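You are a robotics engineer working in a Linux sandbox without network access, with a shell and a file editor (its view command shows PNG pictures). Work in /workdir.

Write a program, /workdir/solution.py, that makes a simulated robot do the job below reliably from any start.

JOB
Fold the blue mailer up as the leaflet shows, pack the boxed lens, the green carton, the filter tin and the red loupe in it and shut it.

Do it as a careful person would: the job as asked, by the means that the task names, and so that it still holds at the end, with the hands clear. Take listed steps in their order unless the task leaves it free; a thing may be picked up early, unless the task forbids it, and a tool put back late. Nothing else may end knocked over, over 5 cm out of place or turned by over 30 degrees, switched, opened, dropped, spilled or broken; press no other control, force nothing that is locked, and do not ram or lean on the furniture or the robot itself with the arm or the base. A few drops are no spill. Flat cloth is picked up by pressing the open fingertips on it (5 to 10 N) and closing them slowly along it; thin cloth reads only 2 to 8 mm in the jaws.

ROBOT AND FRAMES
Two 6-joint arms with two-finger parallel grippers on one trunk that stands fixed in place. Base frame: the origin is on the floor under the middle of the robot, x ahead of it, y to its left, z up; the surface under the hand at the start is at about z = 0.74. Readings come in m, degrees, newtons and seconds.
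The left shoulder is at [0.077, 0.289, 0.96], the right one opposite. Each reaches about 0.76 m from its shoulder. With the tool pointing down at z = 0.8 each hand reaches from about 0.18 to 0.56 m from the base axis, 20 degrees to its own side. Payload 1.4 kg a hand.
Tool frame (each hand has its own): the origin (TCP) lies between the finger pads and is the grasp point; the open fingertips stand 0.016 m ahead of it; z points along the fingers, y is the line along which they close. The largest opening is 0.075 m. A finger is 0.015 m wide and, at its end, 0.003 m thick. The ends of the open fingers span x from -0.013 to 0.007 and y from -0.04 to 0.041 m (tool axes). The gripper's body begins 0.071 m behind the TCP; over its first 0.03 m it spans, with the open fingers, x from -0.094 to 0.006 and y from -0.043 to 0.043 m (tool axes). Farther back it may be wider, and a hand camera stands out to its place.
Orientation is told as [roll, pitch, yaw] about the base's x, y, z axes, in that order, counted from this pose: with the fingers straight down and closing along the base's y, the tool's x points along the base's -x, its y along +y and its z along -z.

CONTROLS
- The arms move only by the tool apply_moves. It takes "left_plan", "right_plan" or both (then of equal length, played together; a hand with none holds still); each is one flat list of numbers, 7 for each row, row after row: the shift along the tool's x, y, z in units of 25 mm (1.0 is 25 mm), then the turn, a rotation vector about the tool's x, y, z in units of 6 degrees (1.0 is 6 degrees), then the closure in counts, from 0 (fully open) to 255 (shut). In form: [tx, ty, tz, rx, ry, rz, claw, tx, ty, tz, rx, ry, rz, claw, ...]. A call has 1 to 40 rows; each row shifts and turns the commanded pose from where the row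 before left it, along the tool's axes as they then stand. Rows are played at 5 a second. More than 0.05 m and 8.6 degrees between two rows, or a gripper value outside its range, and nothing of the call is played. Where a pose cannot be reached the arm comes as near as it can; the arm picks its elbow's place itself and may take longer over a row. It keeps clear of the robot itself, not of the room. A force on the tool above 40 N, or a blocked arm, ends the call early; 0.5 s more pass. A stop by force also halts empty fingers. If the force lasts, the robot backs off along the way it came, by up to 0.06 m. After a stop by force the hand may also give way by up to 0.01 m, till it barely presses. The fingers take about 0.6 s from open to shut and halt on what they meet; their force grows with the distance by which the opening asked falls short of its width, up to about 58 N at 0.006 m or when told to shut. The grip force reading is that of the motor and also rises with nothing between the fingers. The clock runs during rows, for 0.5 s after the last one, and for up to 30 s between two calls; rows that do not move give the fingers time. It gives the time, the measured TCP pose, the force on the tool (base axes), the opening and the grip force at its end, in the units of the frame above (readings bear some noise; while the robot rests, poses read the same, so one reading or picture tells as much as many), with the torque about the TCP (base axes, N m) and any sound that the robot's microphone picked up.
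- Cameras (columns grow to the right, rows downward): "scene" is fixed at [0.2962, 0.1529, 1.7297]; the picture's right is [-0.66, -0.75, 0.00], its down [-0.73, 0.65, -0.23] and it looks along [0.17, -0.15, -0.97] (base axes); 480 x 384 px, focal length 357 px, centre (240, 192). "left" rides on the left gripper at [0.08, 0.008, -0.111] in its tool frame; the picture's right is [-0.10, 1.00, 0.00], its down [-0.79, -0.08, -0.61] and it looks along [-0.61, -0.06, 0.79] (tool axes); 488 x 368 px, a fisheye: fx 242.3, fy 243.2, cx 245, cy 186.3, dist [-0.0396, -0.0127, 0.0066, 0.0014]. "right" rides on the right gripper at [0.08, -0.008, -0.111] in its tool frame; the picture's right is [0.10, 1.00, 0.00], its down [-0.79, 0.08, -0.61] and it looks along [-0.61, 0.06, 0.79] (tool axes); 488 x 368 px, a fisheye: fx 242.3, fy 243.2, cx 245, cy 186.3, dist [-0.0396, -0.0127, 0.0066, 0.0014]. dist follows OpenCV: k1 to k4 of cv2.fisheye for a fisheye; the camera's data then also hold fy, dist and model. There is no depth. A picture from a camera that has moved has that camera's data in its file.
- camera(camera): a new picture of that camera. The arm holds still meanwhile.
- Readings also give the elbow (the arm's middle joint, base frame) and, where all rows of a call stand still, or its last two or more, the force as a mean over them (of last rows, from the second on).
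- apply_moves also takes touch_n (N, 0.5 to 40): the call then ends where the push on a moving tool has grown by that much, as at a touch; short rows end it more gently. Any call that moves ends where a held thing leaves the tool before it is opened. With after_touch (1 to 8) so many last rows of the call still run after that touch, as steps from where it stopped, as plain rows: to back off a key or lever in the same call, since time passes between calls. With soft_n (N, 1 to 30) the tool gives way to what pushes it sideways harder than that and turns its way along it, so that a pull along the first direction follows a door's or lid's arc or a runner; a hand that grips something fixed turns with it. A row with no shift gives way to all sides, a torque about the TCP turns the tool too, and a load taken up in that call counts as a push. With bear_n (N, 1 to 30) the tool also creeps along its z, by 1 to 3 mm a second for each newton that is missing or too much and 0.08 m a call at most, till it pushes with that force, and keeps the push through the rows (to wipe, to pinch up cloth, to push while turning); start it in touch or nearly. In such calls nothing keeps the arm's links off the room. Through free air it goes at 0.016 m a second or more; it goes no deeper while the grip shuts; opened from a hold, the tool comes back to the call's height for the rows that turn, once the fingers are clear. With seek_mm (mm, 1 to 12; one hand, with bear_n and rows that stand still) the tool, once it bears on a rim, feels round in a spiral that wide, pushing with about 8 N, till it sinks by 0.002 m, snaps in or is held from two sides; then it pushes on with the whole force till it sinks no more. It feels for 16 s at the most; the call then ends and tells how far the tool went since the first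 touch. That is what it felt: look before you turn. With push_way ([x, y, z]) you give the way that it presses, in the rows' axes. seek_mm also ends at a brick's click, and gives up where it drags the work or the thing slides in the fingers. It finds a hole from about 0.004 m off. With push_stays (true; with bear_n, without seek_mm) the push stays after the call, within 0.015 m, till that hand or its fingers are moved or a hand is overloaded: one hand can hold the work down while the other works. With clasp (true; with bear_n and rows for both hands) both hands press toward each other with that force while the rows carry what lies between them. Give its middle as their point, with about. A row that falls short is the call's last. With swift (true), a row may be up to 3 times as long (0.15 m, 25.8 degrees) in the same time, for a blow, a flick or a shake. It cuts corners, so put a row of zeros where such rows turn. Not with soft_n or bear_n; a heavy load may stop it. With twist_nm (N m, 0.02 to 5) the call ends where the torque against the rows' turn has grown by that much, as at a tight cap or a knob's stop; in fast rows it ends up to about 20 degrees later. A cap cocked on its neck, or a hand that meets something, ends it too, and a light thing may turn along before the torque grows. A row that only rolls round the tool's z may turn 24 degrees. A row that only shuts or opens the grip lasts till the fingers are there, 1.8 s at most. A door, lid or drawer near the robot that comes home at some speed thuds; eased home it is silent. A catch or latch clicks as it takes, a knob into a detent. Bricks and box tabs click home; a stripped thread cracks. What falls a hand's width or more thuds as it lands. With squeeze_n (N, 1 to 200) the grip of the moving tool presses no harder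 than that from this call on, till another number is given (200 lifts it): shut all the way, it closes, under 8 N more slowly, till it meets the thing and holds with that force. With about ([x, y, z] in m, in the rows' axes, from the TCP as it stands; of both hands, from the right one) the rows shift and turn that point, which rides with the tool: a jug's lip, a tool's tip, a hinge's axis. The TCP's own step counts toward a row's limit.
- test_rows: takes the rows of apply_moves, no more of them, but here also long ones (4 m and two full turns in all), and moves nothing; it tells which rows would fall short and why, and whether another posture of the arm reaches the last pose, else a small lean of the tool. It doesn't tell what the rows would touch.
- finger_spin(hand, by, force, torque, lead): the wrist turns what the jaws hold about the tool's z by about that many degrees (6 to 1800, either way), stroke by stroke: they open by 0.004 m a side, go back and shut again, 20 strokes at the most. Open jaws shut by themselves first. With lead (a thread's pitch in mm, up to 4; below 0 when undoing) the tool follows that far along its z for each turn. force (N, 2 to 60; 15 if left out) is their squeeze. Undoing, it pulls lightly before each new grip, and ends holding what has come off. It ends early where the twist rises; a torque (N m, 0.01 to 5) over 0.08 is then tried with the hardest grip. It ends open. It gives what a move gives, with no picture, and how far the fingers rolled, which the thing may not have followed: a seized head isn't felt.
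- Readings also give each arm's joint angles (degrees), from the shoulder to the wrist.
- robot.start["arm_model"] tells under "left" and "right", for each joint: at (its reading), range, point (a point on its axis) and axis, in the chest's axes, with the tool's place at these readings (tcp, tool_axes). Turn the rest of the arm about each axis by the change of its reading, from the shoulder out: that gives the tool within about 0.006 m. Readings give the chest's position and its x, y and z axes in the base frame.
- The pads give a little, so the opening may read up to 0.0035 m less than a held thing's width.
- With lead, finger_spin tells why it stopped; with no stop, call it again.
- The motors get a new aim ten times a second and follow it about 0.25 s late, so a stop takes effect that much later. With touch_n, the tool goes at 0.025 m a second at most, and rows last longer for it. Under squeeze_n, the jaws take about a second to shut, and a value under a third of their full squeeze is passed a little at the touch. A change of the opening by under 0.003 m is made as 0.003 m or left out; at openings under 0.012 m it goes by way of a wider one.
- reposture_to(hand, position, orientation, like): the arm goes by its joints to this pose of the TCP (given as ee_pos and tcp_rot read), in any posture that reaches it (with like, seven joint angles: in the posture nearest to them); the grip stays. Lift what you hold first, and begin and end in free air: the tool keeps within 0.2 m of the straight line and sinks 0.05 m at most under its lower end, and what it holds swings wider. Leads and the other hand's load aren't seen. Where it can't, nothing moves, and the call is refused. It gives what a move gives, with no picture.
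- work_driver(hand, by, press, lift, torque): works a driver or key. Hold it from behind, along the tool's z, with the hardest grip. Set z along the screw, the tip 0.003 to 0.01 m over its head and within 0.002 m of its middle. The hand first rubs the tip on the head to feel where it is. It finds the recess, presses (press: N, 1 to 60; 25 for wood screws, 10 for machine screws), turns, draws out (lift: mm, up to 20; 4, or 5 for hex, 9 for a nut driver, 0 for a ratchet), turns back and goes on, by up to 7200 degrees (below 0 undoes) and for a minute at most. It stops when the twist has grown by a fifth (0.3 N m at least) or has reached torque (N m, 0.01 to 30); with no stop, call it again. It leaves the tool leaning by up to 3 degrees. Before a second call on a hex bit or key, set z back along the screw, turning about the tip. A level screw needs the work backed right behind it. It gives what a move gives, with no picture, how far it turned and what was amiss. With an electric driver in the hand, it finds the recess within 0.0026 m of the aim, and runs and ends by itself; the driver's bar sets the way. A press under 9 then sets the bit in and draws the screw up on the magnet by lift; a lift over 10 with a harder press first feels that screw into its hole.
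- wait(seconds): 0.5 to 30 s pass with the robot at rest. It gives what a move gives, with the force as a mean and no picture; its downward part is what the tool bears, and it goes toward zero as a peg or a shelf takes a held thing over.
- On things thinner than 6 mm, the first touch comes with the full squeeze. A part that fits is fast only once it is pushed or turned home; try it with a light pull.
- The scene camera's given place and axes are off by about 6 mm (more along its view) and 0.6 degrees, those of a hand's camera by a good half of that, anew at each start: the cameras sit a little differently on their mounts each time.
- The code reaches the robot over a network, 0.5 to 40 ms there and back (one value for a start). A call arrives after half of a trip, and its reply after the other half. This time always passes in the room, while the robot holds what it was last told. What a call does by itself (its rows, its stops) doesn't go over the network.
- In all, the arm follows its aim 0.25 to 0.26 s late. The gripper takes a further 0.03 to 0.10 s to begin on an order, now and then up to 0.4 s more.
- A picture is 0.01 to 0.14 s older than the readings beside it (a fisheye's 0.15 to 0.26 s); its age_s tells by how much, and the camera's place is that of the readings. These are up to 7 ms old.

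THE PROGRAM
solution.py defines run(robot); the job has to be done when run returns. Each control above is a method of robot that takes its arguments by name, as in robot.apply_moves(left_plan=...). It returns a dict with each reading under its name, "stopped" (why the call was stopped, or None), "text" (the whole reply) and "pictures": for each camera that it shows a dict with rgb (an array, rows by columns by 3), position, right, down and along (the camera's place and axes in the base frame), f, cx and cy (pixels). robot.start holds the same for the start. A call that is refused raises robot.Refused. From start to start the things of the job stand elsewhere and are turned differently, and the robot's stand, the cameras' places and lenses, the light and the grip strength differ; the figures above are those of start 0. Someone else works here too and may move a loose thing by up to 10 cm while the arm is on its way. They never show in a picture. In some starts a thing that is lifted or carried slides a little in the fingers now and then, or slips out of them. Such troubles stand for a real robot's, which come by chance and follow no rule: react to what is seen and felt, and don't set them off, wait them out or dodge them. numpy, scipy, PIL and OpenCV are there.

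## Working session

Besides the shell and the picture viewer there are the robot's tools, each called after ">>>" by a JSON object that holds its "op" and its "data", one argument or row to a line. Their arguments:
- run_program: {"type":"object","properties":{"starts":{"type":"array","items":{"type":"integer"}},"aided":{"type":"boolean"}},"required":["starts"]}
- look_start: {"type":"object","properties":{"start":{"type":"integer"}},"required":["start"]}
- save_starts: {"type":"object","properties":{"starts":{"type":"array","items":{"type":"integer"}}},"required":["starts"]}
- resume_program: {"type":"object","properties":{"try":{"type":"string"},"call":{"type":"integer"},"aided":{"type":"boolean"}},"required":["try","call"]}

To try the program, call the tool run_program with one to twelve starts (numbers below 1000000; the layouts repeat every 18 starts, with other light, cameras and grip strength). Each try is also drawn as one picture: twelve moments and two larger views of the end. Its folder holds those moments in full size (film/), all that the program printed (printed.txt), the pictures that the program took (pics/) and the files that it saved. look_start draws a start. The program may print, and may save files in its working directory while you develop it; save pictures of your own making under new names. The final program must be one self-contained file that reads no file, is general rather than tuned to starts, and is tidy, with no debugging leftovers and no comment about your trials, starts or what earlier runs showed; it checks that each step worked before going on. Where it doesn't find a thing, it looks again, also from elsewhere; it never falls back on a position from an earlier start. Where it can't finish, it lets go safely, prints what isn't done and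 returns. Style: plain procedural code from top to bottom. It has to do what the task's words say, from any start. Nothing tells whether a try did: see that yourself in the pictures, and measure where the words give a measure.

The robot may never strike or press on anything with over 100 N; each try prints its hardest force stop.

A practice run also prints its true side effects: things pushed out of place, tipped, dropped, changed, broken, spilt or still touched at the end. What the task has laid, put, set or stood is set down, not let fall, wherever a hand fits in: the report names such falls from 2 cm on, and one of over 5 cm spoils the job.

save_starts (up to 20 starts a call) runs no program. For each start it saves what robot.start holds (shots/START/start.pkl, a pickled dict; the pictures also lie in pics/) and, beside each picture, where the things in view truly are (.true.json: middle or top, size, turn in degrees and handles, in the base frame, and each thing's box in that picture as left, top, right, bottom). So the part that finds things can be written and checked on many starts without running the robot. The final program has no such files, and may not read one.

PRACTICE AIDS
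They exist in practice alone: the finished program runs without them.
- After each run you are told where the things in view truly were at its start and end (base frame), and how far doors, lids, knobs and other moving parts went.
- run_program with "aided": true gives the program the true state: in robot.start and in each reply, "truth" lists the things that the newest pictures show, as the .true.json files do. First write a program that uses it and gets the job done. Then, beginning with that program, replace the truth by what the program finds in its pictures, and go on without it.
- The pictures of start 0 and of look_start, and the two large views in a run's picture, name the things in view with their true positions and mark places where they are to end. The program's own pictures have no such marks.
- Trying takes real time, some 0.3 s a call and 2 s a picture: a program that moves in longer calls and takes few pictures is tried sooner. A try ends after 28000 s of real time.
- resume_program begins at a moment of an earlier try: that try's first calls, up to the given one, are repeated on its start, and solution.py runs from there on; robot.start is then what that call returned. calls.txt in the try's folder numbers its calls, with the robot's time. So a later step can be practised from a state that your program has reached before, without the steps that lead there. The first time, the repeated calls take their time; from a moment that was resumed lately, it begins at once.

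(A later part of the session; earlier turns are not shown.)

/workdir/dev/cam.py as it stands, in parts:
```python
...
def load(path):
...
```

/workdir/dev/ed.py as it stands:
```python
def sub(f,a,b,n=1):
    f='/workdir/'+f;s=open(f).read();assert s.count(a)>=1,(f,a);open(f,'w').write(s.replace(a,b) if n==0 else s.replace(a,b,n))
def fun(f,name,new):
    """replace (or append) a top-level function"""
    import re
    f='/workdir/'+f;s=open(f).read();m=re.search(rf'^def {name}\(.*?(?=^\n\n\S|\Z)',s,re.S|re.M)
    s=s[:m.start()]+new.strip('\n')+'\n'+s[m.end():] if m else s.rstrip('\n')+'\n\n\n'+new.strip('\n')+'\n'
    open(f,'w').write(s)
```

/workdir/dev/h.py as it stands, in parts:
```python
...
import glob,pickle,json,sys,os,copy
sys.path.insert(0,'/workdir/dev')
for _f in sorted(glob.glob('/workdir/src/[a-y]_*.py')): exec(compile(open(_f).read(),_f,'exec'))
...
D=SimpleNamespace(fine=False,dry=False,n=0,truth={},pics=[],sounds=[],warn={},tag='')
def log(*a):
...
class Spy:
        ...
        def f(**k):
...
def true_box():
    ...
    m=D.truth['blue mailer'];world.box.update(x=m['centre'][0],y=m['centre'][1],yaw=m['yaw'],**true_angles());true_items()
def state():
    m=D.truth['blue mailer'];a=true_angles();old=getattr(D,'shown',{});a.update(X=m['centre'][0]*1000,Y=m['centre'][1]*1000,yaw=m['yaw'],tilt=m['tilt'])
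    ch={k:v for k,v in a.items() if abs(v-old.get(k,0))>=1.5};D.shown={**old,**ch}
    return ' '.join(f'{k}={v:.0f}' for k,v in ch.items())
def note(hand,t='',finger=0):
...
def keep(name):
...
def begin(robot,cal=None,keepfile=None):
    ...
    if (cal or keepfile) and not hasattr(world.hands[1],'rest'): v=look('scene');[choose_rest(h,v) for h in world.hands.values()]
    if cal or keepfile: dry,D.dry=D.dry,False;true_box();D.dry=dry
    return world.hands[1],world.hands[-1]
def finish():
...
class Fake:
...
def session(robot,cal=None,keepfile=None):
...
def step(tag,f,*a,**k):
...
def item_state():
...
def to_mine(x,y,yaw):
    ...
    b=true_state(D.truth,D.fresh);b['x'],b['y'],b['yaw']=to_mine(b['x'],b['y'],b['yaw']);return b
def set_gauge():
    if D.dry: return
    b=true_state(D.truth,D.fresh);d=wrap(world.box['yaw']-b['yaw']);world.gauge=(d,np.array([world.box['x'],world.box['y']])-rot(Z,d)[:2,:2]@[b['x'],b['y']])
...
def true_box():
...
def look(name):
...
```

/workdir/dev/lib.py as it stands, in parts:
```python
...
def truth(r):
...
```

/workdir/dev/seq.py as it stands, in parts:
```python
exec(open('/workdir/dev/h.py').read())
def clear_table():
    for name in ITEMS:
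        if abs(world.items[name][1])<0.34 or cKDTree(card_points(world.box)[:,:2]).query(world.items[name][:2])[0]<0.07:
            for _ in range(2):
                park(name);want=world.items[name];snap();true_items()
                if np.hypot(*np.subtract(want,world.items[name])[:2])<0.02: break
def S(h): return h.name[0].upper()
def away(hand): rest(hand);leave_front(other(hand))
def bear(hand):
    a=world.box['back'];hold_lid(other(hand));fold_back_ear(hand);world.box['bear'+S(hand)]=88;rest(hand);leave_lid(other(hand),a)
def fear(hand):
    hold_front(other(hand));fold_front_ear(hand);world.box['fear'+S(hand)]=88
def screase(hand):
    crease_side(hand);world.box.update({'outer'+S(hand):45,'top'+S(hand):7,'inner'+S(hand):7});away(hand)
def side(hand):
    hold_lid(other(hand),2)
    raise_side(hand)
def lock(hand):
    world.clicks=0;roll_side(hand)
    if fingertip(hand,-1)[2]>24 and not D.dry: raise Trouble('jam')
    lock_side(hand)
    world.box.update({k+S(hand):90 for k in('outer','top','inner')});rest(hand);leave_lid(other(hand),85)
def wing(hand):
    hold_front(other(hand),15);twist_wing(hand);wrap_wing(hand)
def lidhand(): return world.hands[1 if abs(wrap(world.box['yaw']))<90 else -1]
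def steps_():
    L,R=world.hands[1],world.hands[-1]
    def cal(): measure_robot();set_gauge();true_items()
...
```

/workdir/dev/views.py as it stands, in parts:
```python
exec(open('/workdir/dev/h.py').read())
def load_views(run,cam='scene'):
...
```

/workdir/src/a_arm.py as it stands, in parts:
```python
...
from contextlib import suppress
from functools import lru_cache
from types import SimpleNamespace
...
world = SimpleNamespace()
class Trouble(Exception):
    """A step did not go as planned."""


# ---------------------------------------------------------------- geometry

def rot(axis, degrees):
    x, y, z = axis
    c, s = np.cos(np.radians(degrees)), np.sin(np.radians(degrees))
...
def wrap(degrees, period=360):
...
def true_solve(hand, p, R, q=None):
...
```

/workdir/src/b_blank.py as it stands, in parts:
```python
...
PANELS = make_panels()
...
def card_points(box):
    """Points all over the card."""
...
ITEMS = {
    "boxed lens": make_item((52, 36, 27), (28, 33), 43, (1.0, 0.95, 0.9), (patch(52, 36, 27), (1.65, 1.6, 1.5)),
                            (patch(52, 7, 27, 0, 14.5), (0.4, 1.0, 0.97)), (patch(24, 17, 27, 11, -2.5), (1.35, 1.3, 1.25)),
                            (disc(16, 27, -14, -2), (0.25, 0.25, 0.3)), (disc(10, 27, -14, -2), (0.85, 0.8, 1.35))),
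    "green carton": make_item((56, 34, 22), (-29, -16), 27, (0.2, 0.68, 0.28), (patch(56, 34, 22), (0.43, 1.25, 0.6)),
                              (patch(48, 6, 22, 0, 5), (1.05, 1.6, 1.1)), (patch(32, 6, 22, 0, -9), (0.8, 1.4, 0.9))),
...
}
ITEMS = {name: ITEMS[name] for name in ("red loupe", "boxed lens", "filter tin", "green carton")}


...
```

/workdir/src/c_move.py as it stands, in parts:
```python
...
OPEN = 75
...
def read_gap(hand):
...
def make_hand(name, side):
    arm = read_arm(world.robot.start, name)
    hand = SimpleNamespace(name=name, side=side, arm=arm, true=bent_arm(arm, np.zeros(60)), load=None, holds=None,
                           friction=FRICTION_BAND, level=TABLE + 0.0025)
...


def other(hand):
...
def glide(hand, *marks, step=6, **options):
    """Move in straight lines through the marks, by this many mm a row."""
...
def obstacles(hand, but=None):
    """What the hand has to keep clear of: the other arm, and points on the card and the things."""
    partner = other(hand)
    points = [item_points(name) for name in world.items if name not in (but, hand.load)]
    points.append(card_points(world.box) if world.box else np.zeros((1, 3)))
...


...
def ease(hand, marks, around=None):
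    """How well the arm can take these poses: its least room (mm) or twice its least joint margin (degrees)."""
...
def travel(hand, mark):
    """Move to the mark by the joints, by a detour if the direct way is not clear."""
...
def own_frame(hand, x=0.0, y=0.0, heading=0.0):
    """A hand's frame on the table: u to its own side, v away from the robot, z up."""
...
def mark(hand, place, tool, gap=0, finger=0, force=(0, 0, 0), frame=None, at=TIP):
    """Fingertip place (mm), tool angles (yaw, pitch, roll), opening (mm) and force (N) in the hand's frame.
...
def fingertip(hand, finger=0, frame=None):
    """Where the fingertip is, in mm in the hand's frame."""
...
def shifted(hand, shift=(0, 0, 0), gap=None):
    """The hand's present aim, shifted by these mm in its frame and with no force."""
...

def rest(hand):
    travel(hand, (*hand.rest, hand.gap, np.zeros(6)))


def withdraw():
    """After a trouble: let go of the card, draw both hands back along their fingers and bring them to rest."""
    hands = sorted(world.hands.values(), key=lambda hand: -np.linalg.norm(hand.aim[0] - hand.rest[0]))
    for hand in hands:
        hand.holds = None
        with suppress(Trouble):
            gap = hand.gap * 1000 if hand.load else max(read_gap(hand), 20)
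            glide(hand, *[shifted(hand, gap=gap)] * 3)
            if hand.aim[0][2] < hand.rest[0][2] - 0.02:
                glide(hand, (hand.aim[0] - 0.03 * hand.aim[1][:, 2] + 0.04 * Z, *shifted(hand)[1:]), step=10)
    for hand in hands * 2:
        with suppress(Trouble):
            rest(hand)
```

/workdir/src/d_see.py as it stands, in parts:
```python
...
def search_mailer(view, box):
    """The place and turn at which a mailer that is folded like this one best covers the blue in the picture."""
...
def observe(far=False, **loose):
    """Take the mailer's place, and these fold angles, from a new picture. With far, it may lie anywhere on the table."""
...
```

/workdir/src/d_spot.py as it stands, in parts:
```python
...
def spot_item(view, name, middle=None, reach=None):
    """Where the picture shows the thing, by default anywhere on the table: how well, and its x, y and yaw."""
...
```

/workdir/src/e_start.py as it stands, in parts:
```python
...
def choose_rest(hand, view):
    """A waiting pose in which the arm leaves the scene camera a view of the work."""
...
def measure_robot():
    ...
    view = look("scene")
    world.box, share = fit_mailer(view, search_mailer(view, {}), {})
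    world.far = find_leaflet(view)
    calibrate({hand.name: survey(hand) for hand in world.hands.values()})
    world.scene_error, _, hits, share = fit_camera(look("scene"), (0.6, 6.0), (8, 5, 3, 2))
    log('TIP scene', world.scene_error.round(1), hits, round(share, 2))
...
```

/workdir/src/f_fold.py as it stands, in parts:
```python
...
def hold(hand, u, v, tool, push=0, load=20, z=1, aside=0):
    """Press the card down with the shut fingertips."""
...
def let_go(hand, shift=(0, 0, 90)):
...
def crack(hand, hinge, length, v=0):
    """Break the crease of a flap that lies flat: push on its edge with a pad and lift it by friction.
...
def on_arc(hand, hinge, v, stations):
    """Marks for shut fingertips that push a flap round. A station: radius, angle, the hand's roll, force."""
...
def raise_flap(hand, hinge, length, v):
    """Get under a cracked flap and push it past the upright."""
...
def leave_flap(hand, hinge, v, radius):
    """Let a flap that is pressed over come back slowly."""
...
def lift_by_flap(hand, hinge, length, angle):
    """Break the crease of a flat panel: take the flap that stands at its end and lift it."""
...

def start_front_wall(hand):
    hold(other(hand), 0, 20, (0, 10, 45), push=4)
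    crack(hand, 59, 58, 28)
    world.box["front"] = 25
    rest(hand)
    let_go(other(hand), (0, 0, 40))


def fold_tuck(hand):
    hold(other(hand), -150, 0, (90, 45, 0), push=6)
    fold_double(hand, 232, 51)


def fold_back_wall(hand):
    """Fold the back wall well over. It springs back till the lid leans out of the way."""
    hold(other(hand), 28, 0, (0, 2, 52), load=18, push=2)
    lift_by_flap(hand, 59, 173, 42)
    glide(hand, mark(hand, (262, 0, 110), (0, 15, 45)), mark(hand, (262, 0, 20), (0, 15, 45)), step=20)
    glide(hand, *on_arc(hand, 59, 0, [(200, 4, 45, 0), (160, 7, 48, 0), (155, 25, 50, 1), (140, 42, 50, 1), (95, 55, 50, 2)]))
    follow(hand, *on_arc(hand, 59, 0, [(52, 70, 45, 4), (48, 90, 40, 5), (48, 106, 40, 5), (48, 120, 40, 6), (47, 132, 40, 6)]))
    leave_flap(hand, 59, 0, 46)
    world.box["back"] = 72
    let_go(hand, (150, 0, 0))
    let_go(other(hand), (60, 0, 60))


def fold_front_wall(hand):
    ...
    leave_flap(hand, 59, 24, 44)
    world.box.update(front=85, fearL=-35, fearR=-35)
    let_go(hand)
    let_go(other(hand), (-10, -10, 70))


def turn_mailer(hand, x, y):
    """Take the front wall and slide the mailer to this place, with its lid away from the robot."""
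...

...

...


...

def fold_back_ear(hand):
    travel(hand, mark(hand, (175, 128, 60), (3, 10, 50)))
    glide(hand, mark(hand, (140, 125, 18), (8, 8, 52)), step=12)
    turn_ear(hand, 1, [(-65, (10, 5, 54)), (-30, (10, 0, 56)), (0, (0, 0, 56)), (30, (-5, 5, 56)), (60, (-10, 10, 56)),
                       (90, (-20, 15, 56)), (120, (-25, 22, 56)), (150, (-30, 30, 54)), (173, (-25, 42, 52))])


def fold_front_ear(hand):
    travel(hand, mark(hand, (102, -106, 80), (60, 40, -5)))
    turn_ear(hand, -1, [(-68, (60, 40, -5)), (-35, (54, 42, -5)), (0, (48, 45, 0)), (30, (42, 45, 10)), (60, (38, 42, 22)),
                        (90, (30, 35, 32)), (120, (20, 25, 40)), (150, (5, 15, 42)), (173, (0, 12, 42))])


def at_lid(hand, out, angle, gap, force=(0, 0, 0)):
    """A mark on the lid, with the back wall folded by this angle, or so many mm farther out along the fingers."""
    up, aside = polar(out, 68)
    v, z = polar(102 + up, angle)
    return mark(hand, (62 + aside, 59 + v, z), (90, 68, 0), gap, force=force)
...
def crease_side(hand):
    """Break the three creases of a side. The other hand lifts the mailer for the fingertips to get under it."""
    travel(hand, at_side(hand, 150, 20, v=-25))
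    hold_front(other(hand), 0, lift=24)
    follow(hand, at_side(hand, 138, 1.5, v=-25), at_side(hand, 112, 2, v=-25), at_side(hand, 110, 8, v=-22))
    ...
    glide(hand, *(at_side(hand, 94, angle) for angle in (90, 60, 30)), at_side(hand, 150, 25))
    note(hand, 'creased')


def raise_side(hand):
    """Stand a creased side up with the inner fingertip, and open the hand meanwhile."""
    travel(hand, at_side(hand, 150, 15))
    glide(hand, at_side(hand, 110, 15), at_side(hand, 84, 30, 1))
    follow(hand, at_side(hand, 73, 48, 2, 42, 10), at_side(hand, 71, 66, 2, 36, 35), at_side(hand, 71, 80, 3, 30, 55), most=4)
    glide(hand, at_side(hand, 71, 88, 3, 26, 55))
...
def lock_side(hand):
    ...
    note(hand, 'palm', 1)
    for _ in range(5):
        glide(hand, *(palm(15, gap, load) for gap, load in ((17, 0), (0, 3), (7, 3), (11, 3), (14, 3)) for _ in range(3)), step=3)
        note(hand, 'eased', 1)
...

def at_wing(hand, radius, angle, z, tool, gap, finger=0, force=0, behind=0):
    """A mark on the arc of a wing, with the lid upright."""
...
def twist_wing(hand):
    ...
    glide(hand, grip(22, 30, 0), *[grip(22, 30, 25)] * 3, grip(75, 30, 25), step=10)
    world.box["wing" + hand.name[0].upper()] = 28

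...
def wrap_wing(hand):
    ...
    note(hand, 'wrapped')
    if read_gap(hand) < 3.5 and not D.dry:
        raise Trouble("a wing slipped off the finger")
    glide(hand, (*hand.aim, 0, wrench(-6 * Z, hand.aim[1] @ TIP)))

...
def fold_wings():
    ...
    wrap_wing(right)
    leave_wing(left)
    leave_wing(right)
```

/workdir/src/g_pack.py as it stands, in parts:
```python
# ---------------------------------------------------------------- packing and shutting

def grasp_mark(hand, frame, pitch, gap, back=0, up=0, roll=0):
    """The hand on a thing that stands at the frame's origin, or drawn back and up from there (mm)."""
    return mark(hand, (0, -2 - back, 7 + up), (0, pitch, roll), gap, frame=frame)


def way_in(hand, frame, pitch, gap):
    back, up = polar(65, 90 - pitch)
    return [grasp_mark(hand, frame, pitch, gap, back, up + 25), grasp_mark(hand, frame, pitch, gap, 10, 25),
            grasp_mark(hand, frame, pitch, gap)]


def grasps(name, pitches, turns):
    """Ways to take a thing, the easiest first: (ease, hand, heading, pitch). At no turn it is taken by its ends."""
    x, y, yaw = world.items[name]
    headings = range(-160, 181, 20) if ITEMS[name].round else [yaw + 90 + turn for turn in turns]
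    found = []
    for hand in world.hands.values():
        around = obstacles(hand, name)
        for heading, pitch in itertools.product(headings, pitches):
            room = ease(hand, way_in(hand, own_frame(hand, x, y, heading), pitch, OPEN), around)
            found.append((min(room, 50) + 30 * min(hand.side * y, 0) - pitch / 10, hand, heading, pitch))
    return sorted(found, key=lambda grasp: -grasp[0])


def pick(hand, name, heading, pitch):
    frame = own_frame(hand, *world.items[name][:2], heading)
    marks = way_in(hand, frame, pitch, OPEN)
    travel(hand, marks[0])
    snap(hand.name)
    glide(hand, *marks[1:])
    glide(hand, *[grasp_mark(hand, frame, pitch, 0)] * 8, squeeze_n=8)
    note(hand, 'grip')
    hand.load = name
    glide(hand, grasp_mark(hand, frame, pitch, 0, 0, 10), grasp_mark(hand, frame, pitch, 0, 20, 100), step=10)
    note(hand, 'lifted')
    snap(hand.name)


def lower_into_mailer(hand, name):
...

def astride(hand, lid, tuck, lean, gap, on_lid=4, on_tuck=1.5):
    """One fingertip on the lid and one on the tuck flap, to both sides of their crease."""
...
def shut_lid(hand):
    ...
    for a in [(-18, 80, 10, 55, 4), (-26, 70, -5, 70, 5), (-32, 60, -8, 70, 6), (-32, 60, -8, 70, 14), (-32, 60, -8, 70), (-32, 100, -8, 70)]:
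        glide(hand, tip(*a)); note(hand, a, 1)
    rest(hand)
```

```bash
cd /workdir && python3 - <<'E'
import sys,re
sys.path.insert(0,'/workdir/dev');from ed import *
s=open('src/g_pack.py').read()
tail=s[s.index('def astride'):]
open('src/g_pack.py','w').write('''# ---------------------------------------------------------------- packing and shutting

def look_over(x, y):
    """A picture of this spot from a hand that is brought over it, or None if no hand gets there."""
    options = []
    for hand in world.hands.values():
        around = obstacles(hand)
        for heading, pitch in itertools.product(range(-90, 91, 30), (0, 20)):
            pose = mark(hand, (0, -60, 110 + pitch), (0, pitch, 0), OPEN, frame=own_frame(hand, x, y, heading))
            options.append((min(ease(hand, [pose], around), 40) + 60 * min(hand.side * y, 0) - abs(heading) / 30, hand, pose))
    room, hand, pose = max(options, key=lambda option: option[0])
    if room > 10:
        with suppress(Trouble):
            rest(other(hand))
            travel(hand, pose)
            return look(hand.name)


def find_item(name):
    """Look for a thing from above, and if that fails with the hands, from one spot after the other."""
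    score, place = spot_item(look("scene"), name)
    spots = [(world.far - back, y) for back in (0.34, 0.12) for y in (-0.41, -0.14, 0.13, 0.38)]
    spots = [place[:2], *sorted(spots, key=lambda spot: np.hypot(*np.subtract(spot, world.items.pop(name, place)[:2])))]
    for spot in spots:
        found(name, score, place)
        if score > 0.55:
            break
        view = look_over(*spot)
        if view:
            score, place = spot_item(view, name, spot, (0.15, 0.15))
    if score <= 0.55:
        raise Trouble(f"the {name} is not to be seen")
    world.items[name] = place


def grasp_mark(hand, frame, pitch, gap, back=0, up=0, roll=0):
    """The hand on a thing that stands at the frame's origin, or drawn back and up from there (mm)."""
    return mark(hand, (0, -2 - back, 7 + up), (0, pitch, roll), gap, frame=frame)


def way_in(hand, frame, pitch, gap):
    """Marks down to a thing. From the first, the hand's camera looks at it steeply."""
    return [grasp_mark(hand, frame, pitch / 2, gap, 10, 50 + pitch / 2), grasp_mark(hand, frame, pitch, gap, 10, 25),
            grasp_mark(hand, frame, pitch, gap)]


def grasps(name, pitches, turns):
    """Ways to take a thing, the easiest first: (ease, hand, heading, pitch). At no turn it is taken by its ends."""
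    x, y, yaw = world.items[name]
    headings = range(-160, 181, 20) if ITEMS[name].round else [yaw + 90 + turn for turn in turns]
    found = []
    for hand in world.hands.values():
        around = obstacles(hand, name)
        for heading, pitch in itertools.product(headings, pitches):
            room = ease(hand, way_in(hand, own_frame(hand, x, y, heading), pitch, OPEN), around)
            found.append((min(room, 50) + 30 * min(hand.side * y, 0) - pitch / 10, hand, heading, pitch))
    return sorted(found, key=lambda grasp: -grasp[0])


def check_grip(hand):
    if not hand.load.width - 6 < read_gap(hand) < hand.load.width + 2.5 and not D.dry:
        raise Trouble(f"the {hand.load.name} is not in the fingers")


def pick(hand, name, heading, pitch):
    """Look at a thing from close by, take it and lift it."""
    item, (x, y, yaw) = ITEMS[name], world.items[name]
    rest(other(hand))
    travel(hand, way_in(hand, own_frame(hand, x, y, heading), pitch, OPEN)[0])
    score, place = spot_item(look(hand.name), name, (x, y), (0.03, 0.03))
    found(name, score, place, 'close')
    if D.dry: score, place = 1, (x, y, yaw)
    turn = 0 if item.round else wrap(place[2] - yaw, 180)
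    if score < 0.45 or np.hypot(place[0] - x, place[1] - y) > 0.02 or abs(turn) > 15:
        raise Trouble(f"the {name} is no longer where it was")
    frame = own_frame(hand, *place[:2], heading + turn)
    glide(hand, *way_in(hand, frame, pitch, OPEN)[1:])
    if fingertip(hand, 0, frame)[2] > 15:
        raise Trouble(f"the fingers do not get down beside the {name}")
    glide(hand, *[grasp_mark(hand, frame, pitch, 0)] * 8, squeeze_n=8)
    note(hand, 'grip')
    width = item.size[0] if abs(wrap(heading - yaw - 90, 180)) < 45 else item.size[1]
    hand.load = SimpleNamespace(name=name, width=width, frame=frame, pitch=pitch)
    check_grip(hand)
    glide(hand, grasp_mark(hand, frame, pitch, 0, 0, 10), grasp_mark(hand, frame, pitch, 0, 10, 50), step=10)
    note(hand, 'lifted')
    check_grip(hand)


def put_down(hand, frame, pitch):
    """Stand the load on the table."""
    travel(hand, way_in(hand, frame, pitch, 0)[0])
    glide(hand, *way_in(hand, frame, pitch, 0)[1:])
    check_grip(hand)
    hand.load, marks = None, way_in(hand, frame, pitch, OPEN)
    glide(hand, *[marks[-1]] * 3, *marks[-2::-1], squeeze_n=200)


def lower_into_mailer(hand):
    name, box = hand.load.name, world.box
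    item = ITEMS[name]
    origin = np.array([box["x"], box["y"], 0]) + rot(Z, box["yaw"]) @ [-item.place[0], item.place[1], 0] / 1000
    frame = own_frame(hand, *origin[:2], box["yaw"] + 90)
    way = ((50, 105, 0), (50, 45, 0), (30, 15, 0), (5, 7, 0)) if item.place[1] > 0 else ((10, 105, 8), (9, 33, 8), (6, 15, 3), (4, 5, 0))
    roll = -5 * np.sign(hand.side * item.place[0])       # away from the wall and the wing

    def marks(gap):
        return [grasp_mark(hand, frame, item.pitch + lean, gap, back, up, roll) for back, up, lean in (*way, (0, 3, 0))]

    travel(hand, marks(0)[0])
    check_grip(hand)
    glide(hand, *marks(0)[1:])
    note(hand, 'set')
    check_grip(hand)
    if fingertip(hand)[2] > 24:
        raise Trouble(f"the {name} does not get down into the mailer")
    gap, hand.load = item.size[0] + 6, None
    world.packed.append(name)
    del world.items[name]
    glide(hand, *[marks(gap)[-1]] * 4, *marks(gap)[-2::-1], squeeze_n=200)
    note(hand, 'out')
    rest(hand)


def park(name):
    """Stand a thing at the side of the table, turned so that it can be packed from there."""
    item, plans = ITEMS[name], []
    for room, hand, heading, pitch in grasps(name, (0, 15, 30, 45), (0, 90, 180, 270))[:3]:
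        turn = 0 if item.round else wrap(heading - world.items[name][2] - 90, 180)
        around = obstacles(hand, name)
        for x, facing, flip in itertools.product((0.39, 0.45, 0.51, 0.57), range(-60, 61, 30), (1, -1)):
            put, take = (own_frame(hand, x, 0.4 * hand.side, facing + extra) for extra in (turn * flip, 0))
            rooms = [ease(hand, way_in(hand, frame, lean, OPEN), around) for frame, lean in ((put, pitch), (take, item.pitch))]
            plans.append((min(room, *rooms) + min(*rooms, 70) / 4, hand, heading, pitch, put, facing))
    _, hand, heading, pitch, put, facing = max(plans, key=lambda plan: plan[0])
    log('TIP', 'park', name, _, hand.name, heading, pitch, put[0], facing)
    pick(hand, name, heading, pitch)
    put_down(hand, put, pitch)
    world.items[name] = (*put[0][:2], facing + 90)
    rest(hand)


def clear_away(name):
    """Take a thing out of the work place, if it stands there."""
    if world.troubled:
        find_item(name)
    place = world.items[name][:2]
    if abs(place[1]) < 0.34 or cKDTree(card_points(world.box)[:, :2]).query(place)[0] < 0.07:
        park(name)


def pack(name):
    if name in world.packed:
        return
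    if world.troubled:
        find_item(name)
    if grasps(name, [ITEMS[name].pitch], (0, 180))[0][0] < 8:
        park(name)
    room, hand, heading, pitch = grasps(name, [ITEMS[name].pitch], (0, 180))[0]
    log('TIP', name, room, hand.name, heading, pitch)
    pick(hand, name, heading, pitch)
    lower_into_mailer(hand)
    observe()


'''+tail)
sub('src/c_move.py','for name in world.items if name not in (but, hand.load)]','for name in world.items if name not in (but, hand.load and hand.load.name)]')
sub('src/g_pack.py','''    spots = [place[:2], *sorted(spots, key=lambda spot: np.hypot(*np.subtract(spot, world.items.pop(name, place)[:2])))]
''','''    last = world.items.pop(name, place)[:2]
    spots = [last, place[:2], *sorted(spots, key=lambda spot: np.hypot(*np.subtract(spot, last)))]
''')
open('dev/h.py','a').write('''
def found(name,score,place,how=''):
    e=''
    if not D.dry and name in D.truth and hasattr(world,'gauge'):
        t=to_mine(*D.truth[name]['centre'][:2],D.truth[name]['yaw']);e='err %.0f %.0f %.0f'%((place[0]-t[0])*1e3,(place[1]-t[1])*1e3,0 if ITEMS[name].round else wrap(place[2]-t[2],180))
    log('TIP found',how,name,'%.2f'%score,np.round(place,3),e)
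''')
E
grep -n "" src/b_blank.py | sed -n 84,97p | cut -c1-80
```

```text
84:ITEMS = {
85:    "boxed lens": make_item((52, 36, 27), (28, 33), 43, (1.0, 0.95, 0.9), (pa
86:                            (patch(52, 7, 27, 0, 14.5), (0.4, 1.0, 0.97)), (p
87:                            (disc(16, 27, -14, -2), (0.25, 0.25, 0.3)), (disc
88:    "green carton": make_item((56, 34, 22), (-29, -16), 27, (0.2, 0.68, 0.28)
89:                              (patch(48, 6, 22, 0, 5), (1.05, 1.6, 1.1)), (pa
90:    "filter tin": make_item((45, 45, 20), (35, -18), 27, (0.9, 0.9, 0.9), (di
91:                            (disc(36, 20), (1.7, 0.88, 0.36))),
92:    "red loupe": make_item((38, 38, 28), (-33, 35), 43, (1.0, 0.27, 0.27), (d
93:                           (disc(21, 28), (0.64, 0.66, 1.27))),
94:}
95:ITEMS = {name: ITEMS[name] for name in ("red loupe", "boxed lens", "filter ti
96:
97:
```

```bash
cd /workdir && python3 - <<'E'
import sys,re
sys.path.insert(0,'/workdir/dev');from ed import *
sub('src/b_blank.py','ITEMS = {name: ITEMS[name] for name in ("red loupe", "boxed lens", "filter tin", "green carton")}\n','')
sub('src/b_blank.py','(52, 36, 27), (28, 33), 43','(52, 36, 27), (35, 33), 43')
sub('src/b_blank.py','(56, 34, 22), (-29, -16), 27','(56, 34, 22), (-33, 33), 43')
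sub('src/b_blank.py','(38, 38, 28), (-33, 35), 43','(38, 38, 28), (-30, -16), 27')
sub('src/b_blank.py','(45, 45, 20), (35, -18), 27','(45, 45, 20), (32, -17), 27')
fun('src/g_pack.py','check_grip','''def check_grip(hand):
    if read_gap(hand) < 25 and not D.dry:
        raise Trouble(f"the {hand.load.name} has slipped out of the fingers")
''')
sub('src/g_pack.py','''    hand.load = SimpleNamespace(name=name, width=width, frame=frame, pitch=pitch)
    check_grip(hand)
''','''    if not width - 6 < read_gap(hand) < width + 2.5 and not D.dry:
        raise Trouble(f"the fingers have not caught the {name} squarely")
    hand.load = SimpleNamespace(name=name, frame=frame, pitch=pitch)
''')
fun('src/c_move.py','withdraw','''def withdraw():
    """After a trouble: let go of the card, draw both hands back along their fingers and bring them to rest."""
    hands = sorted(world.hands.values(), key=lambda hand: -np.linalg.norm(hand.aim[0] - hand.rest[0]))
    for hand in hands:
        hand.holds, hand.load = None, hand.load if read_gap(hand) > 25 else None
        with suppress(Trouble):
            if not hand.load:
                glide(hand, *[shifted(hand, gap=min(read_gap(hand) + 18, OPEN))] * 3, squeeze_n=200)
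            if hand.aim[0][2] < hand.rest[0][2] - 0.02:
                glide(hand, (hand.aim[0] - 0.03 * hand.aim[1][:, 2] + 0.04 * Z, *shifted(hand)[1:]), step=10)
    for hand in hands * 2:
        with suppress(Trouble):
            rest(hand)
''')
fun('src/c_move.py','rest','''def rest(hand):
    if np.linalg.norm(hand.aim[0] - hand.rest[0]) > 0.001:
        travel(hand, (*hand.rest, hand.gap, np.zeros(6)))
''')
E
grep -n "def fun" -A12 dev/ed.py
```

```text
3:def fun(f,name,new):
4-    """replace (or append) a top-level function"""
5-    import re
6-    f='/workdir/'+f;s=open(f).read();m=re.search(rf'^def {name}\(.*?(?=^\n\n\S|\Z)',s,re.S|re.M)
7-    s=s[:m.start()]+new.strip('\n')+'\n'+s[m.end():] if m else s.rstrip('\n')+'\n\n\n'+new.strip('\n')+'\n'
8-    open(f,'w').write(s)
```

```bash
cd /workdir && python3 - <<'E'
import sys,re
sys.path.insert(0,'/workdir/dev');from ed import *
F='src/f_fold.py'
sub('src/c_move.py','hand = SimpleNamespace(name=name, side=side,','hand = SimpleNamespace(name=name, letter=name[0].upper(), side=side,')
s=open(F).read()
s=re.sub(r'def fold_double\(.*?\n\n\n','',s,count=1,flags=re.S)
s=s.replace('hand.name[0].upper()','hand.letter')
open(F,'w').write(s)
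fun(F,'start_front_wall','''def start_front_wall(hand):
    """Break the front wall's crease while the mailer still lies flat and firm."""
    hold(other(hand), 0, 20, (0, 10, 45), push=4)
    crack(hand, 59, 58, 28)
    world.box["front"] = 18
    rest(hand)
    let_go(other(hand), (0, 0, 40))
    observe()
''')
fun(F,'fold_tuck','''def fold_tuck(hand):
    """Fold the tuck flap right over onto the lid, so that it then stays a little past the upright."""
    hold(other(hand), -150, 0, (90, 45, 0), push=6)
    if world.box["tuck"] < 10:
        crack(hand, 232, 51)
        world.box["tuck"] = 18
    else:
        travel(hand, mark(hand, (308, 0, 80), (0, 15, 40)))
    raise_flap(hand, 232, 51, 0)
    world.box["tuck"] = 92
    glide(hand, *on_arc(hand, 232, 0, [(35, 160, 35, 8), (35, 178, 32, 9), (35, 178, 32, 14)]))
    note(hand, 'pressed')
    leave_flap(hand, 232, 0, 35)
    let_go(hand)
    let_go(other(hand), (0, 0, 40))
    confirm("tuck", 0)
''')
sub(F,'''    lift_by_flap(hand, 59, 173, 42)
    glide(hand, mark(hand, (262, 0, 110), (0, 15, 45)), mark(hand, (262, 0, 20), (0, 15, 45)), step=20)
''','''    if world.box["back"] < 10:
        lift_by_flap(hand, 59, 173, 42)
        world.box["back"] = 15
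        glide(hand, mark(hand, (262, 0, 110), (0, 15, 45)), step=20)
    else:
        travel(hand, mark(hand, (262, 0, 45), (0, 15, 45)))
    glide(hand, mark(hand, (262, 0, 20), (0, 15, 45)), step=20)
''')
sub(F,'''    world.box["back"] = 72
    let_go(hand, (150, 0, 0))
    let_go(other(hand), (60, 0, 60))
''','''    world.box.update(back=71, tuck=85)
    let_go(hand, (150, 0, 0))
    let_go(other(hand), (60, 0, 60))
    confirm("back", 0, back=8)
    demand(world.box["back"] > 57, "the back wall leans too far out")
''')
sub(F,'''    world.box.update(front=85, fearL=-35, fearR=-35)
    let_go(hand)
    let_go(other(hand), (-10, -10, 70))
''','''    world.box.update(front=87, fearL=-38, fearR=-38)
    let_go(hand)
    let_go(other(hand), (-10, -10, 70))
    confirm("front", 18, front=5, back=3)
    demand(world.box["front"] > 78, "the front wall leans too far out")
''')
fun(F,'turn_mailer','''def in_place():
    box = world.box
    return np.hypot(box["x"] - max(0.39, world.far - 0.372), box["y"]) < 0.025 and abs(wrap(box["yaw"] + 90)) < 6


def turn_mailer(hand):
    """Unless the mailer stands in the middle with its lid away from the robot, take its front wall and slide it there."""
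    if in_place():
        return
    box = world.box
    first = np.array([box["x"], box["y"], wrap(box["yaw"] + 90) - 90 * hand.side])
    last = np.array([max(0.39, world.far - 0.372), 0, -90 * hand.side])

    def grip(z, gap, share=0):
        frame = own_frame(hand, *(first + (last - first) * share))
        return mark(hand, (-62, -28, z), (0, 20, 0), gap, frame=frame)

    travel(hand, grip(100, 45))
    glide(hand, grip(28, 45), step=12)
    glide(hand, *[grip(28, 0)] * 4)
    glide(hand, *(grip(32, 0, share) for share in np.linspace(0, 1, 19)), grip(28, 0, 1), step=8)
    note(hand, 'carried')
    box.update(x=last[0], y=0, yaw=-90)
    glide(hand, *[grip(28, 45, 1)] * 3, grip(100, 45, 1), step=12)
    rest(hand)
    observe(back=2)
    demand(in_place(), "the mailer has not come along")
''')
fun(F,'fold_back_ear','''def fold_back_ear(hand):
    angle = world.box["back"]
    hold_lid(other(hand))
    travel(hand, mark(hand, (175, 128, 60), (3, 10, 50)))
    glide(hand, mark(hand, (140, 125, 18), (8, 8, 52)), step=12)
    turn_ear(hand, 1, [(-65, (10, 5, 54)), (-30, (10, 0, 56)), (0, (0, 0, 56)), (30, (-5, 5, 56)), (60, (-10, 10, 56)),
                       (90, (-20, 15, 56)), (120, (-25, 22, 56)), (150, (-30, 30, 54)), (173, (-25, 42, 52))])
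    world.box["bear" + hand.letter] = 90
    rest(hand)
    leave_lid(other(hand), angle)
    confirm("bear" + hand.letter, 0, back=2)
''')
fun(F,'fold_front_ear','''def fold_front_ear(hand):
    hold_front(other(hand))
    travel(hand, mark(hand, (102, -106, 80), (60, 40, -5)))
    turn_ear(hand, -1, [(-68, (60, 40, -5)), (-35, (54, 42, -5)), (0, (48, 45, 0)), (30, (42, 45, 10)), (60, (38, 42, 22)),
                        (90, (30, 35, 32)), (120, (20, 25, 40)), (150, (5, 15, 42)), (173, (0, 12, 42))])
    world.box["fear" + hand.letter] = 90
    rest(hand)
    leave_front(other(hand))
    confirm("fear" + hand.letter, -38, back=2)
''')
sub(F,'''    note(hand, 'creased')
''','''    note(hand, 'creased')
    outer = "outer" + hand.letter
    world.box.update({outer: 46, "top" + hand.letter: 9})
    rest(hand)
    leave_front(other(hand))
    confirm(outer, 0, back=2, **{outer: 6})
    demand(world.box[outer] > 30, "the side has sprung back")
''')
sub(F,'''    travel(hand, at_side(hand, 150, 20, v=-25))
''','''    hold_front(other(hand))
    travel(hand, at_side(hand, 150, 20, v=-25))
''')
sub(F,'''    for _ in range(5):
        glide(hand, *(palm(15''','''    world.clicks = 0
    for _ in range(5):
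        glide(hand, *(palm(15''')
sub(F,'def at_wing(','''def close_side(hand):
    """Roll a side over the ears into a double wall, and lock it."""
    hold_lid(other(hand), 2)
    raise_side(hand)
    roll_side(hand)
    demand(fingertip(hand, -1)[2] < 25, "the inner wall does not go down")
    lock_side(hand)
    world.box.update({panel + hand.letter: 90 for panel in ("outer", "top", "inner")})
    rest(hand)
    leave_lid(other(hand), 87)
    observe()
    demand(world.clicks, "the tabs have not clicked into their slots")


def at_wing(''')
sub(F,'''    if read_gap(hand) < 3.5 and not D.dry:
        raise Trouble("a wing slipped off the finger")
''','''    demand(read_gap(hand) > 3.5, "a wing has slipped off the finger")
''')
sub(F,'''    leave_wing(left)
    leave_wing(right)
''','''    leave_wing(left)
    leave_wing(right)
    world.box["back"] = 90
    confirm("wingL", 20)
    confirm("wingR", 20)
''')
sub(F,'world.box["wing" + hand.letter] = 92','world.box["wing" + hand.letter] = 98')
sub('src/a_arm.py','''    """A step did not go as planned."""
''','''    """A step did not go as planned."""


def demand(condition, trouble):
    if not condition:
        raise Trouble(trouble)
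''')
sub('src/g_pack.py','''note(hand, a, 1)
    rest(hand)
''','''note(hand, a, 1)
    world.box.update(lid=90, tuck=92)
    rest(hand)
    confirm("lid", 50)
''')
open('src/h_job.py','w').write('''# ---------------------------------------------------------------- the job

def recover():
    """Bring the hands to rest, stand a thing that is still held back on the table, and look at the mailer anew."""
    withdraw()
    for hand in world.hands.values():
        if hand.load:
            with suppress(Trouble):
                put_down(hand, hand.load.frame, hand.load.pitch)
                rest(hand)
    if world.box:
        with suppress(Trouble):
            observe(**{panel: 8 for panel in ("back", "outerL", "outerR") if 10 < world.box[panel] < 87})


def attempt(what, tries, step):
    """Do a step again till it passes its checks. Tells whether it did."""
    for count in range(tries):
        world.troubled = count > 0
        try:
            step()
            return True
        except Trouble as trouble:
            print(f"Trying to {what}: {trouble}.")
            failed(trouble)
            recover()
    return False


def lid_hand():
    """The hand on the lid's side of the mailer."""
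    return world.hands[1 if abs(wrap(world.box["yaw"])) < 90 else -1]


def list_steps():
    """Each step of the job: what it is, how often it may be tried, and the function that does it."""
    left, right = world.hands.values()
    steps = [("measure the arms", 2, measure_robot)]
    steps += [(f"find the {name}", 2, partial(find_item, name)) for name in ITEMS]
    steps += [(f"clear the {name} away", 6, partial(clear_away, name)) for name in ITEMS]
    steps += [("slide the mailer into place", 6, station_mailer),
              ("crease the front wall", 3, lambda: start_front_wall(other(lid_hand()))),
              ("fold the tuck flap", 3, lambda: fold_tuck(lid_hand())),
              ("fold the back wall", 3, lambda: fold_back_wall(lid_hand())),
              ("fold the front wall", 3, lambda: fold_front_wall(other(lid_hand()))),
              ("turn the mailer", 3, lambda: turn_mailer(lid_hand()))]
    for hand in (right, left):
        steps += [(f"fold the {hand.name} back ear", 3, partial(fold_back_ear, hand)),
                  (f"fold the {hand.name} front ear", 3, partial(fold_front_ear, hand)),
                  (f"crease the {hand.name} side", 3, partial(crease_side, hand)),
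                  (f"lock the {hand.name} side", 3, partial(close_side, hand))]
    steps += [("fold the lid's wings", 3, fold_wings)]
    steps += [(f"pack the {name}", 6, partial(pack, name)) for name in ITEMS]
    return steps + [("shut the lid", 3, partial(shut_lid, right))]


def run(robot):
    vars(world).update(robot=robot, reply=robot.start, box={}, items={}, packed=[], far=0.6, scene_error=np.zeros(6), clicks=0)
    world.hands = {1: make_hand("left", 1), -1: make_hand("right", -1)}
    steps = list_steps()
    while steps and attempt(*steps[0]):
        steps.pop(0)
    print("Not done: " + ", ".join(step[0] for step in steps) + "." if steps else "The mailer is folded, packed and shut.")
''')
sub('src/a_arm.py','import lru_cache','import lru_cache, partial')
sub('src/e_start.py','search_mailer(view, {}), {})','search_mailer(view, dict.fromkeys(PANELS, 0)), {})')
sub('src/e_start.py','''    world.scene_error, _, hits''','''    set_gauge()
    world.scene_error, _, hits''')
open('dev/seq.py','w').write('''exec(open('/workdir/dev/h.py').read())
def tagof(what): return ''.join(w[:5].title() for w in what.replace("'s","").split() if w not in('the','into','away','blue','boxed','green','filter','red'))
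def failed(e):
    import traceback
    tb=' < '.join(f'{f.name}:{f.lineno}' for f in traceback.extract_tb(e.__traceback__)[:0:-1])
    msg=f'TIP retry {D.tag} call {D.n}: {e} | {tb}'
    if D.dry: print(msg)
    else: log(msg,*(f"{h.name[0]}:{np.round(fingertip(h))} g{read_gap(h):.0f}" for h in world.hands.values() if world.box),state() if D.truth else '')
_demand=demand
def demand(c,t): D.dry or _demand(c,t)
_observe,_confirm,_find=observe,confirm,find_item
def observe(*a,**k):
    if not D.dry: return _observe(*a,**k)
def confirm(*a,**k):
    if not D.dry: return _confirm(*a,**k)
def go(robot,keepfile=None,last=None,first=None,pre=None):
    with session(robot,keepfile=keepfile) as (L,R):
        vars(world).setdefault('packed',[])
        for h in(L,R): h.letter=h.name[0].upper()
        if world.box: world.box={**dict.fromkeys(PANELS,0),**world.box}
        if pre: pre()
        T=list_steps();tags=[tagof(t[0]) for t in T];i=tags.index(first) if first else tags.index(keepfile[1])+1 if keepfile else 0
        for tag,t in list(zip(tags,T))[i:tags.index(last)+1 if last else None]:
            D.tag=tag
            if not attempt(*t): log('TIP FAIL',tag);break
            keep(tag)
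            if tag[:4] in('Pack','Shut') and D.truth and not D.dry: item_state()
''')
sub('dev/h.py',"    if cal or keepfile: dry,D.dry=D.dry,False;true_box();D.dry=dry\n","")
sub('dev/h.py',"def state():\n","def state():\n    if 'blue mailer' not in D.truth: return ''\n")
sub('dev/h.py',"def set_gauge():\n    if D.dry: return","def set_gauge():\n    if D.dry or not D.truth: return")
E
cat > solution.py <<'E'
exec(open('/workdir/dev/seq.py').read())
def run(robot): go(robot,('103_start5','wings'),first='PackLens')
if __name__=='__main__': run(Fake(5))
E
ls runs/103_start5/*.pkl; cd /tmp && time python3 /workdir/solution.py
```

```text
runs/103_start5/keep_carton.pkl
runs/103_start5/keep_lens.pkl
runs/103_start5/keep_lockL.pkl
runs/103_start5/keep_loupe.pkl
runs/103_start5/keep_tin.pkl
runs/103_start5/keep_wings.pkl
runs/103_start5/pics.pkl
  near ('PackLens', 'l', 'tuck') (2, array([35, -8, 35]))
  near ('PackLens', 'l', 'wingL') (-7, array([35, 16, 17]))
  near ('PackCarto', 'l', 'tuck') (1, array([-33,  -8,  35]))
  near ('PackCarto', 'l', 'wingR') (-11, array([-33,  16,  17]))
  near ('PackTin', 'r', 'tuck') (1, array([-32, -29,  79]))
  near ('PackTin', 'r', 'wingL') (-2, array([-32, -24,  17]))
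  near ('PackLoupe', 'r', 'tuck') (0, array([ 30, -28,  79]))
  near ('ShutLid', 'r', 'tuck') (-8, array([  0,  -7, 126]))
real	0m8.309s
user	0m8.245s
sys	0m0.080s
```

```bash
cd /workdir && python3 - <<'E'
import sys
sys.path.insert(0,'/workdir/dev');from ed import *
sub('src/b_blank.py','(35, 33), 43','(32, 33), 43');sub('src/b_blank.py','(-33, 33), 43','(-31, 33), 43')
sub('src/g_pack.py','roll = -5 *','roll = -7 *')
E
cd /tmp && python3 /workdir/solution.py; grep -a "keep" /workdir/runs/103_start5/log.txt | cut -c1-100
cat > /tmp/t.py <<'E'
exec(open('/workdir/dev/seq.py').read())
for n in range(18):
    r=Fake(n);L,R=begin(r);T={t['name']:t for t in r.start['truth']};m=T['blue mailer']
    world.box=dict(dict.fromkeys(PANELS,0),x=m['centre'][0],y=m['centre'][1],yaw=m['yaw']);world.far=.7
    v=look('scene')
    for h in(L,R): choose_rest(h,v);h.q=true_solve(h,*h.rest)[0]
    world.items={k:(*T[k]['centre'][:2],T[k]['yaw']) for k in ITEMS if k in T}
    print(n,*['%s(%.2f,%.2f):%.0f%s%d'%(k.split()[1][:3],*world.items[k][:2],*(lambda g:(g[0],g[1].name[0],g[3]))(grasps(k,(0,15,30,45),(0,90,180,270))[0])) for k in world.items])
E
python3 /tmp/t.py
```

```text
  near ('PackLens', 'l', 'tuck') (1, array([32, -8, 35]))
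  near ('PackLens', 'l', 'wingL') (-1, array([32, 16, 17]))
  near ('PackCarto', 'l', 'tuck') (1, array([-31,  -8,  35]))
  near ('PackCarto', 'l', 'wingR') (-6, array([-31,  16,  17]))
  near ('PackTin', 'r', 'tuck') (1, array([-32, -29,  79]))
  near ('PackTin', 'r', 'wingL') (1, array([-32, -24,  17]))
  near ('PackLoupe', 'r', 'tuck') (-1, array([ 30, -18,  10]))
  near ('ShutLid', 'r', 'tuck') (-8, array([  0,  -7, 126]))
TIP == keep lockL call 595 wingR=-1
TIP == keep wings call 638 lid=1 wingR=103 wingL=103 X=420 Y=9 tilt=0
TIP == keep loupe call 651 
TIP == keep lens call 663 
TIP == keep tin call 675 
TIP == keep carton call 687 
0 len(0.38,0.22):50l0 car(0.52,0.34):50l0 tin(0.40,-0.34):50r0 lou(0.54,-0.31):48r15
1 len(0.30,0.47):50l0 car(0.39,0.29):50l0 tin(0.24,-0.25):23r0 lou(0.37,-0.32):50r0
2 len(0.41,0.30):50l0 car(0.21,0.22):-5l0 tin(0.29,-0.28):37r0 lou(0.27,-0.46):50r0
3 len(0.48,0.28):50l0 car(0.35,0.29):40l15 tin(0.35,-0.23):50r0 lou(0.66,-0.08):-100r0
4 len(0.56,0.26):48l15 car(0.38,0.36):38l15 tin(0.27,-0.32):50r0 lou(0.53,-0.38):50r0
5 len(0.41,0.27):48l15 car(0.37,0.44):50l0 tin(0.47,-0.27):50r0 lou(0.61,-0.27):35r45
6 len(0.47,0.36):50l0 car(0.32,0.20):50l0 tin(0.49,-0.36):50r0 lou(0.33,-0.36):50r0
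7 len(0.49,0.23):50l0 car(0.39,0.28):50l0 tin(0.40,-0.36):50r0 lou(0.48,-0.30):50r0
8 len(0.44,0.17):21l30 car(0.44,0.26):50l0 tin(0.58,-0.51):42r45 lou(0.36,-0.45):50r0
9 len(0.39,0.37):50l0 car(0.42,0.25):32l0 tin(0.48,-0.37):50r0 lou(0.40,-0.31):49r0
10 len(0.49,0.33):50l0 car(0.59,0.18):24l30 tin(0.41,-0.35):50r0 lou(0.52,-0.46):48r15
11 len(0.34,0.29):50l0 car(0.62,0.27):44l45 tin(0.64,-0.29):21r45 lou(0.41,-0.31):50r0
12 len(0.38,0.32):50l0 car(0.49,0.24):50l0 tin(0.24,-0.29):24r0 lou(0.41,-0.34):50r0
13 len(0.54,0.28):45l15 car(0.37,0.36):50l0 tin(0.40,-0.24):50r0 lou(0.26,-0.29):49r0
14 len(0.39,0.24):50l0 car(0.29,0.30):43l0 tin(0.35,-0.30):50r0 lou(0.32,-0.44):50r0
15 len(0.58,0.23):40l30 car(0.47,0.24):44l30 tin(0.62,-0.31):35r45 lou(0.44,-0.30):49r0
16 len(0.39,0.16):50l0 car(0.49,0.23):50l0 tin(0.57,-0.54):41r45 lou(0.41,-0.41):50r0
17 len(0.55,0.29):48l15 car(0.60,0.11):31l45 tin(0.42,-0.48):50r0 lou(0.64,-0.49):-100r0
```

```bash
cd /workdir && python3 - <<'E'
import sys
sys.path.insert(0,'/workdir/dev');from ed import *
fun('src/g_pack.py','way_in','''def way_in(hand, frame, pitch, gap):
    """Marks down to a thing. From the first, the hand's camera looks at it as steeply as the arm's reach allows."""
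    lean = pitch * np.interp(np.hypot(frame[0][0] - 0.06, frame[0][1] - 0.3 * hand.side), (0.46, 0.58), (0.5, 1))
    return [grasp_mark(hand, frame, lean, gap, 10, 50 + max(lean, 0)), grasp_mark(hand, frame, pitch, gap, 10, 25),
            grasp_mark(hand, frame, pitch, gap)]
''')
sub('src/g_pack.py','(0, 15, 30, 45), (0, 90','(0, 15, 30, 45, 55, -20), (0, 90')
sub('src/g_pack.py','- pitch / 10, hand','- abs(pitch) / 10, hand')
E
sed -i 's/(0,15,30,45)/(0,15,30,45,55,-20)/; s/in range(18)/in (1,2,3,8,10,11,12,17)/' /tmp/t.py; python3 /tmp/t.py
```

```text
1 len(0.30,0.47):50l0 car(0.39,0.29):50l0 tin(0.24,-0.25):28r-20 lou(0.37,-0.32):50r0
2 len(0.41,0.30):50l0 car(0.21,0.22):-3l-20 tin(0.29,-0.28):37r0 lou(0.27,-0.46):50r0
3 len(0.48,0.28):50l0 car(0.35,0.29):40l15 tin(0.35,-0.23):50r0 lou(0.66,-0.08):34r45
8 len(0.44,0.17):21l30 car(0.44,0.26):50l0 tin(0.58,-0.51):47r30 lou(0.36,-0.45):50r0
10 len(0.49,0.33):50l0 car(0.59,0.18):47l30 tin(0.41,-0.35):50r0 lou(0.52,-0.46):48r15
11 len(0.34,0.29):50l0 car(0.62,0.27):47l30 tin(0.64,-0.29):47r30 lou(0.41,-0.31):50r0
12 len(0.38,0.32):50l0 car(0.49,0.24):50l0 tin(0.24,-0.29):29r-20 lou(0.41,-0.34):50r0
17 len(0.55,0.29):48l15 car(0.60,0.11):47l30 tin(0.42,-0.48):50r0 lou(0.64,-0.49):46r45
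```

>>> {"op": "resume_program", "data": {
  "try": "103_start5",
  "call": 638,
  "aided": true
}}

```text
start 5: the program ran to its end; ended at 1463 s after 59 calls; force stops 0; side effects: none; picture: runs/105_start5/film.png
truly, at the start (base frame, m): blue mailer middle [0.414, 0.017, 0.741], turned -122.0 degrees; boxed lens middle [0.407, 0.265, 0.753], turned -54.0 degrees; blue mailer inside top [0.417, 0.015, 0.743], turned -122.0 degrees; green carton middle [0.369, 0.437, 0.751], turned -39.0 degrees; filter tin middle [0.473, -0.269, 0.75], turned -14.0 degrees; red loupe middle [0.615, -0.27, 0.754], turned 93.0 degrees; blue mailer right wall top middle [0.332, -0.114, 0.741], turned to 0.0 degrees (shut 90.0, open 0.0); blue mailer right outer wall middle [0.349, -0.087, 0.741], turned to -0.0 degrees (shut 90.0, open 0.0); blue mailer right inner wall middle [0.315, -0.141, 0.741], turned to 0.0 degrees (shut 90.0, open 0.0); blue mailer right front ear middle [0.279, -0.035, 0.741], turned to -0.0 degrees (shut 90.0, open 0.0); blue mailer right back ear middle [0.426, -0.127, 0.741], turned to 0.0 degrees (shut 90.0, open 0.0); blue mailer left front ear middle [0.401, 0.162, 0.741], turned to -0.0 degrees (shut 90.0, open 0.0); blue mailer front wall middle [0.339, 0.064, 0.741], turned to 0.0 degrees (shut 90.0, open 0.0); blue mailer left wall top middle [0.495, 0.149, 0.741], turned to 0.0 degrees (shut 90.0, open 0.0); blue mailer back wall middle [0.489, -0.029, 0.741], turned to -0.0 degrees (shut 90.0, open 0.0); blue mailer left outer wall middle [0.478, 0.122, 0.741], turned to -0.0 degrees (shut 90.0, open 0.0)
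truly, at the end (base frame, m): green carton middle [0.45, -0.024, 0.754], turned -91.0 degrees; blue mailer left wall top middle [0.42, 0.099, 0.8], turned to 90.1 degrees (shut 90.0, open 0.0); blue mailer left outer wall middle [0.42, 0.102, 0.771], turned to 89.5 degrees (shut 90.0, open 0.0); blue mailer right wall top middle [0.421, -0.082, 0.799], turned to 93.5 degrees (shut 90.0, open 0.0); blue mailer left inner wall middle [0.42, 0.095, 0.771], turned to 89.2 degrees (shut 90.0, open 0.0); blue mailer right outer wall middle [0.421, -0.085, 0.771], turned to 89.5 degrees (shut 90.0, open 0.0); blue mailer right inner wall middle [0.421, -0.078, 0.771], turned to 85.8 degrees (shut 90.0, open 0.0); blue mailer right lid wing middle [0.421, -0.074, 0.776], turned to 88.9 degrees (shut 90.0, open 0.0); blue mailer front wall middle [0.361, 0.008, 0.77], turned to 89.3 degrees (shut 90.0, open 0.0); blue mailer tuck flap middle [0.367, 0.008, 0.77], turned to 95.2 degrees (shut 90.0, open 0.0); blue mailer lid middle [0.421, 0.009, 0.797], turned to 90.9 degrees (shut 90.0, open 0.0); blue mailer back wall middle [0.479, 0.009, 0.771], turned to 91.3 degrees (shut 90.0, open 0.0)
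truly, parts that move: blue mailer right wall top turns from 90 (shut) to 0 (open) degrees: 0 at the start, 0 to 93.6 on the way, 93.5 at the end; blue mailer right outer wall turns from 90 (shut) to 0 (open) degrees: -0 at the start, -0 to 89.5 on the way, 89.5 at the end; blue mailer right inner wall turns from 90 (shut) to 0 (open) degrees: 0 at the start, 0 to 85.8 on the way, 85.8 at the end; blue mailer right front ear turns from 90 (shut) to 0 (open) degrees: -0 at the start, -0 to -0 on the way, -0 at the end; blue mailer right back ear turns from 90 (shut) to 0 (open) degrees: 0 at the start, 0 to 0 on the way, 0 at the end; blue mailer left front ear turns from 90 (shut) to 0 (open) degrees: -0 at the start, -0 to 97 on the way, 89.5 at the end; blue mailer front wall turns from 90 (shut) to 0 (open) degrees: 0 at the start, 0 to 90.6 on the way, 89.3 at the end; blue mailer left wall top turns from 90 (shut) to 0 (open) degrees: 0 at the start, 0 to 99.4 on the way, 90.1 at the end
```

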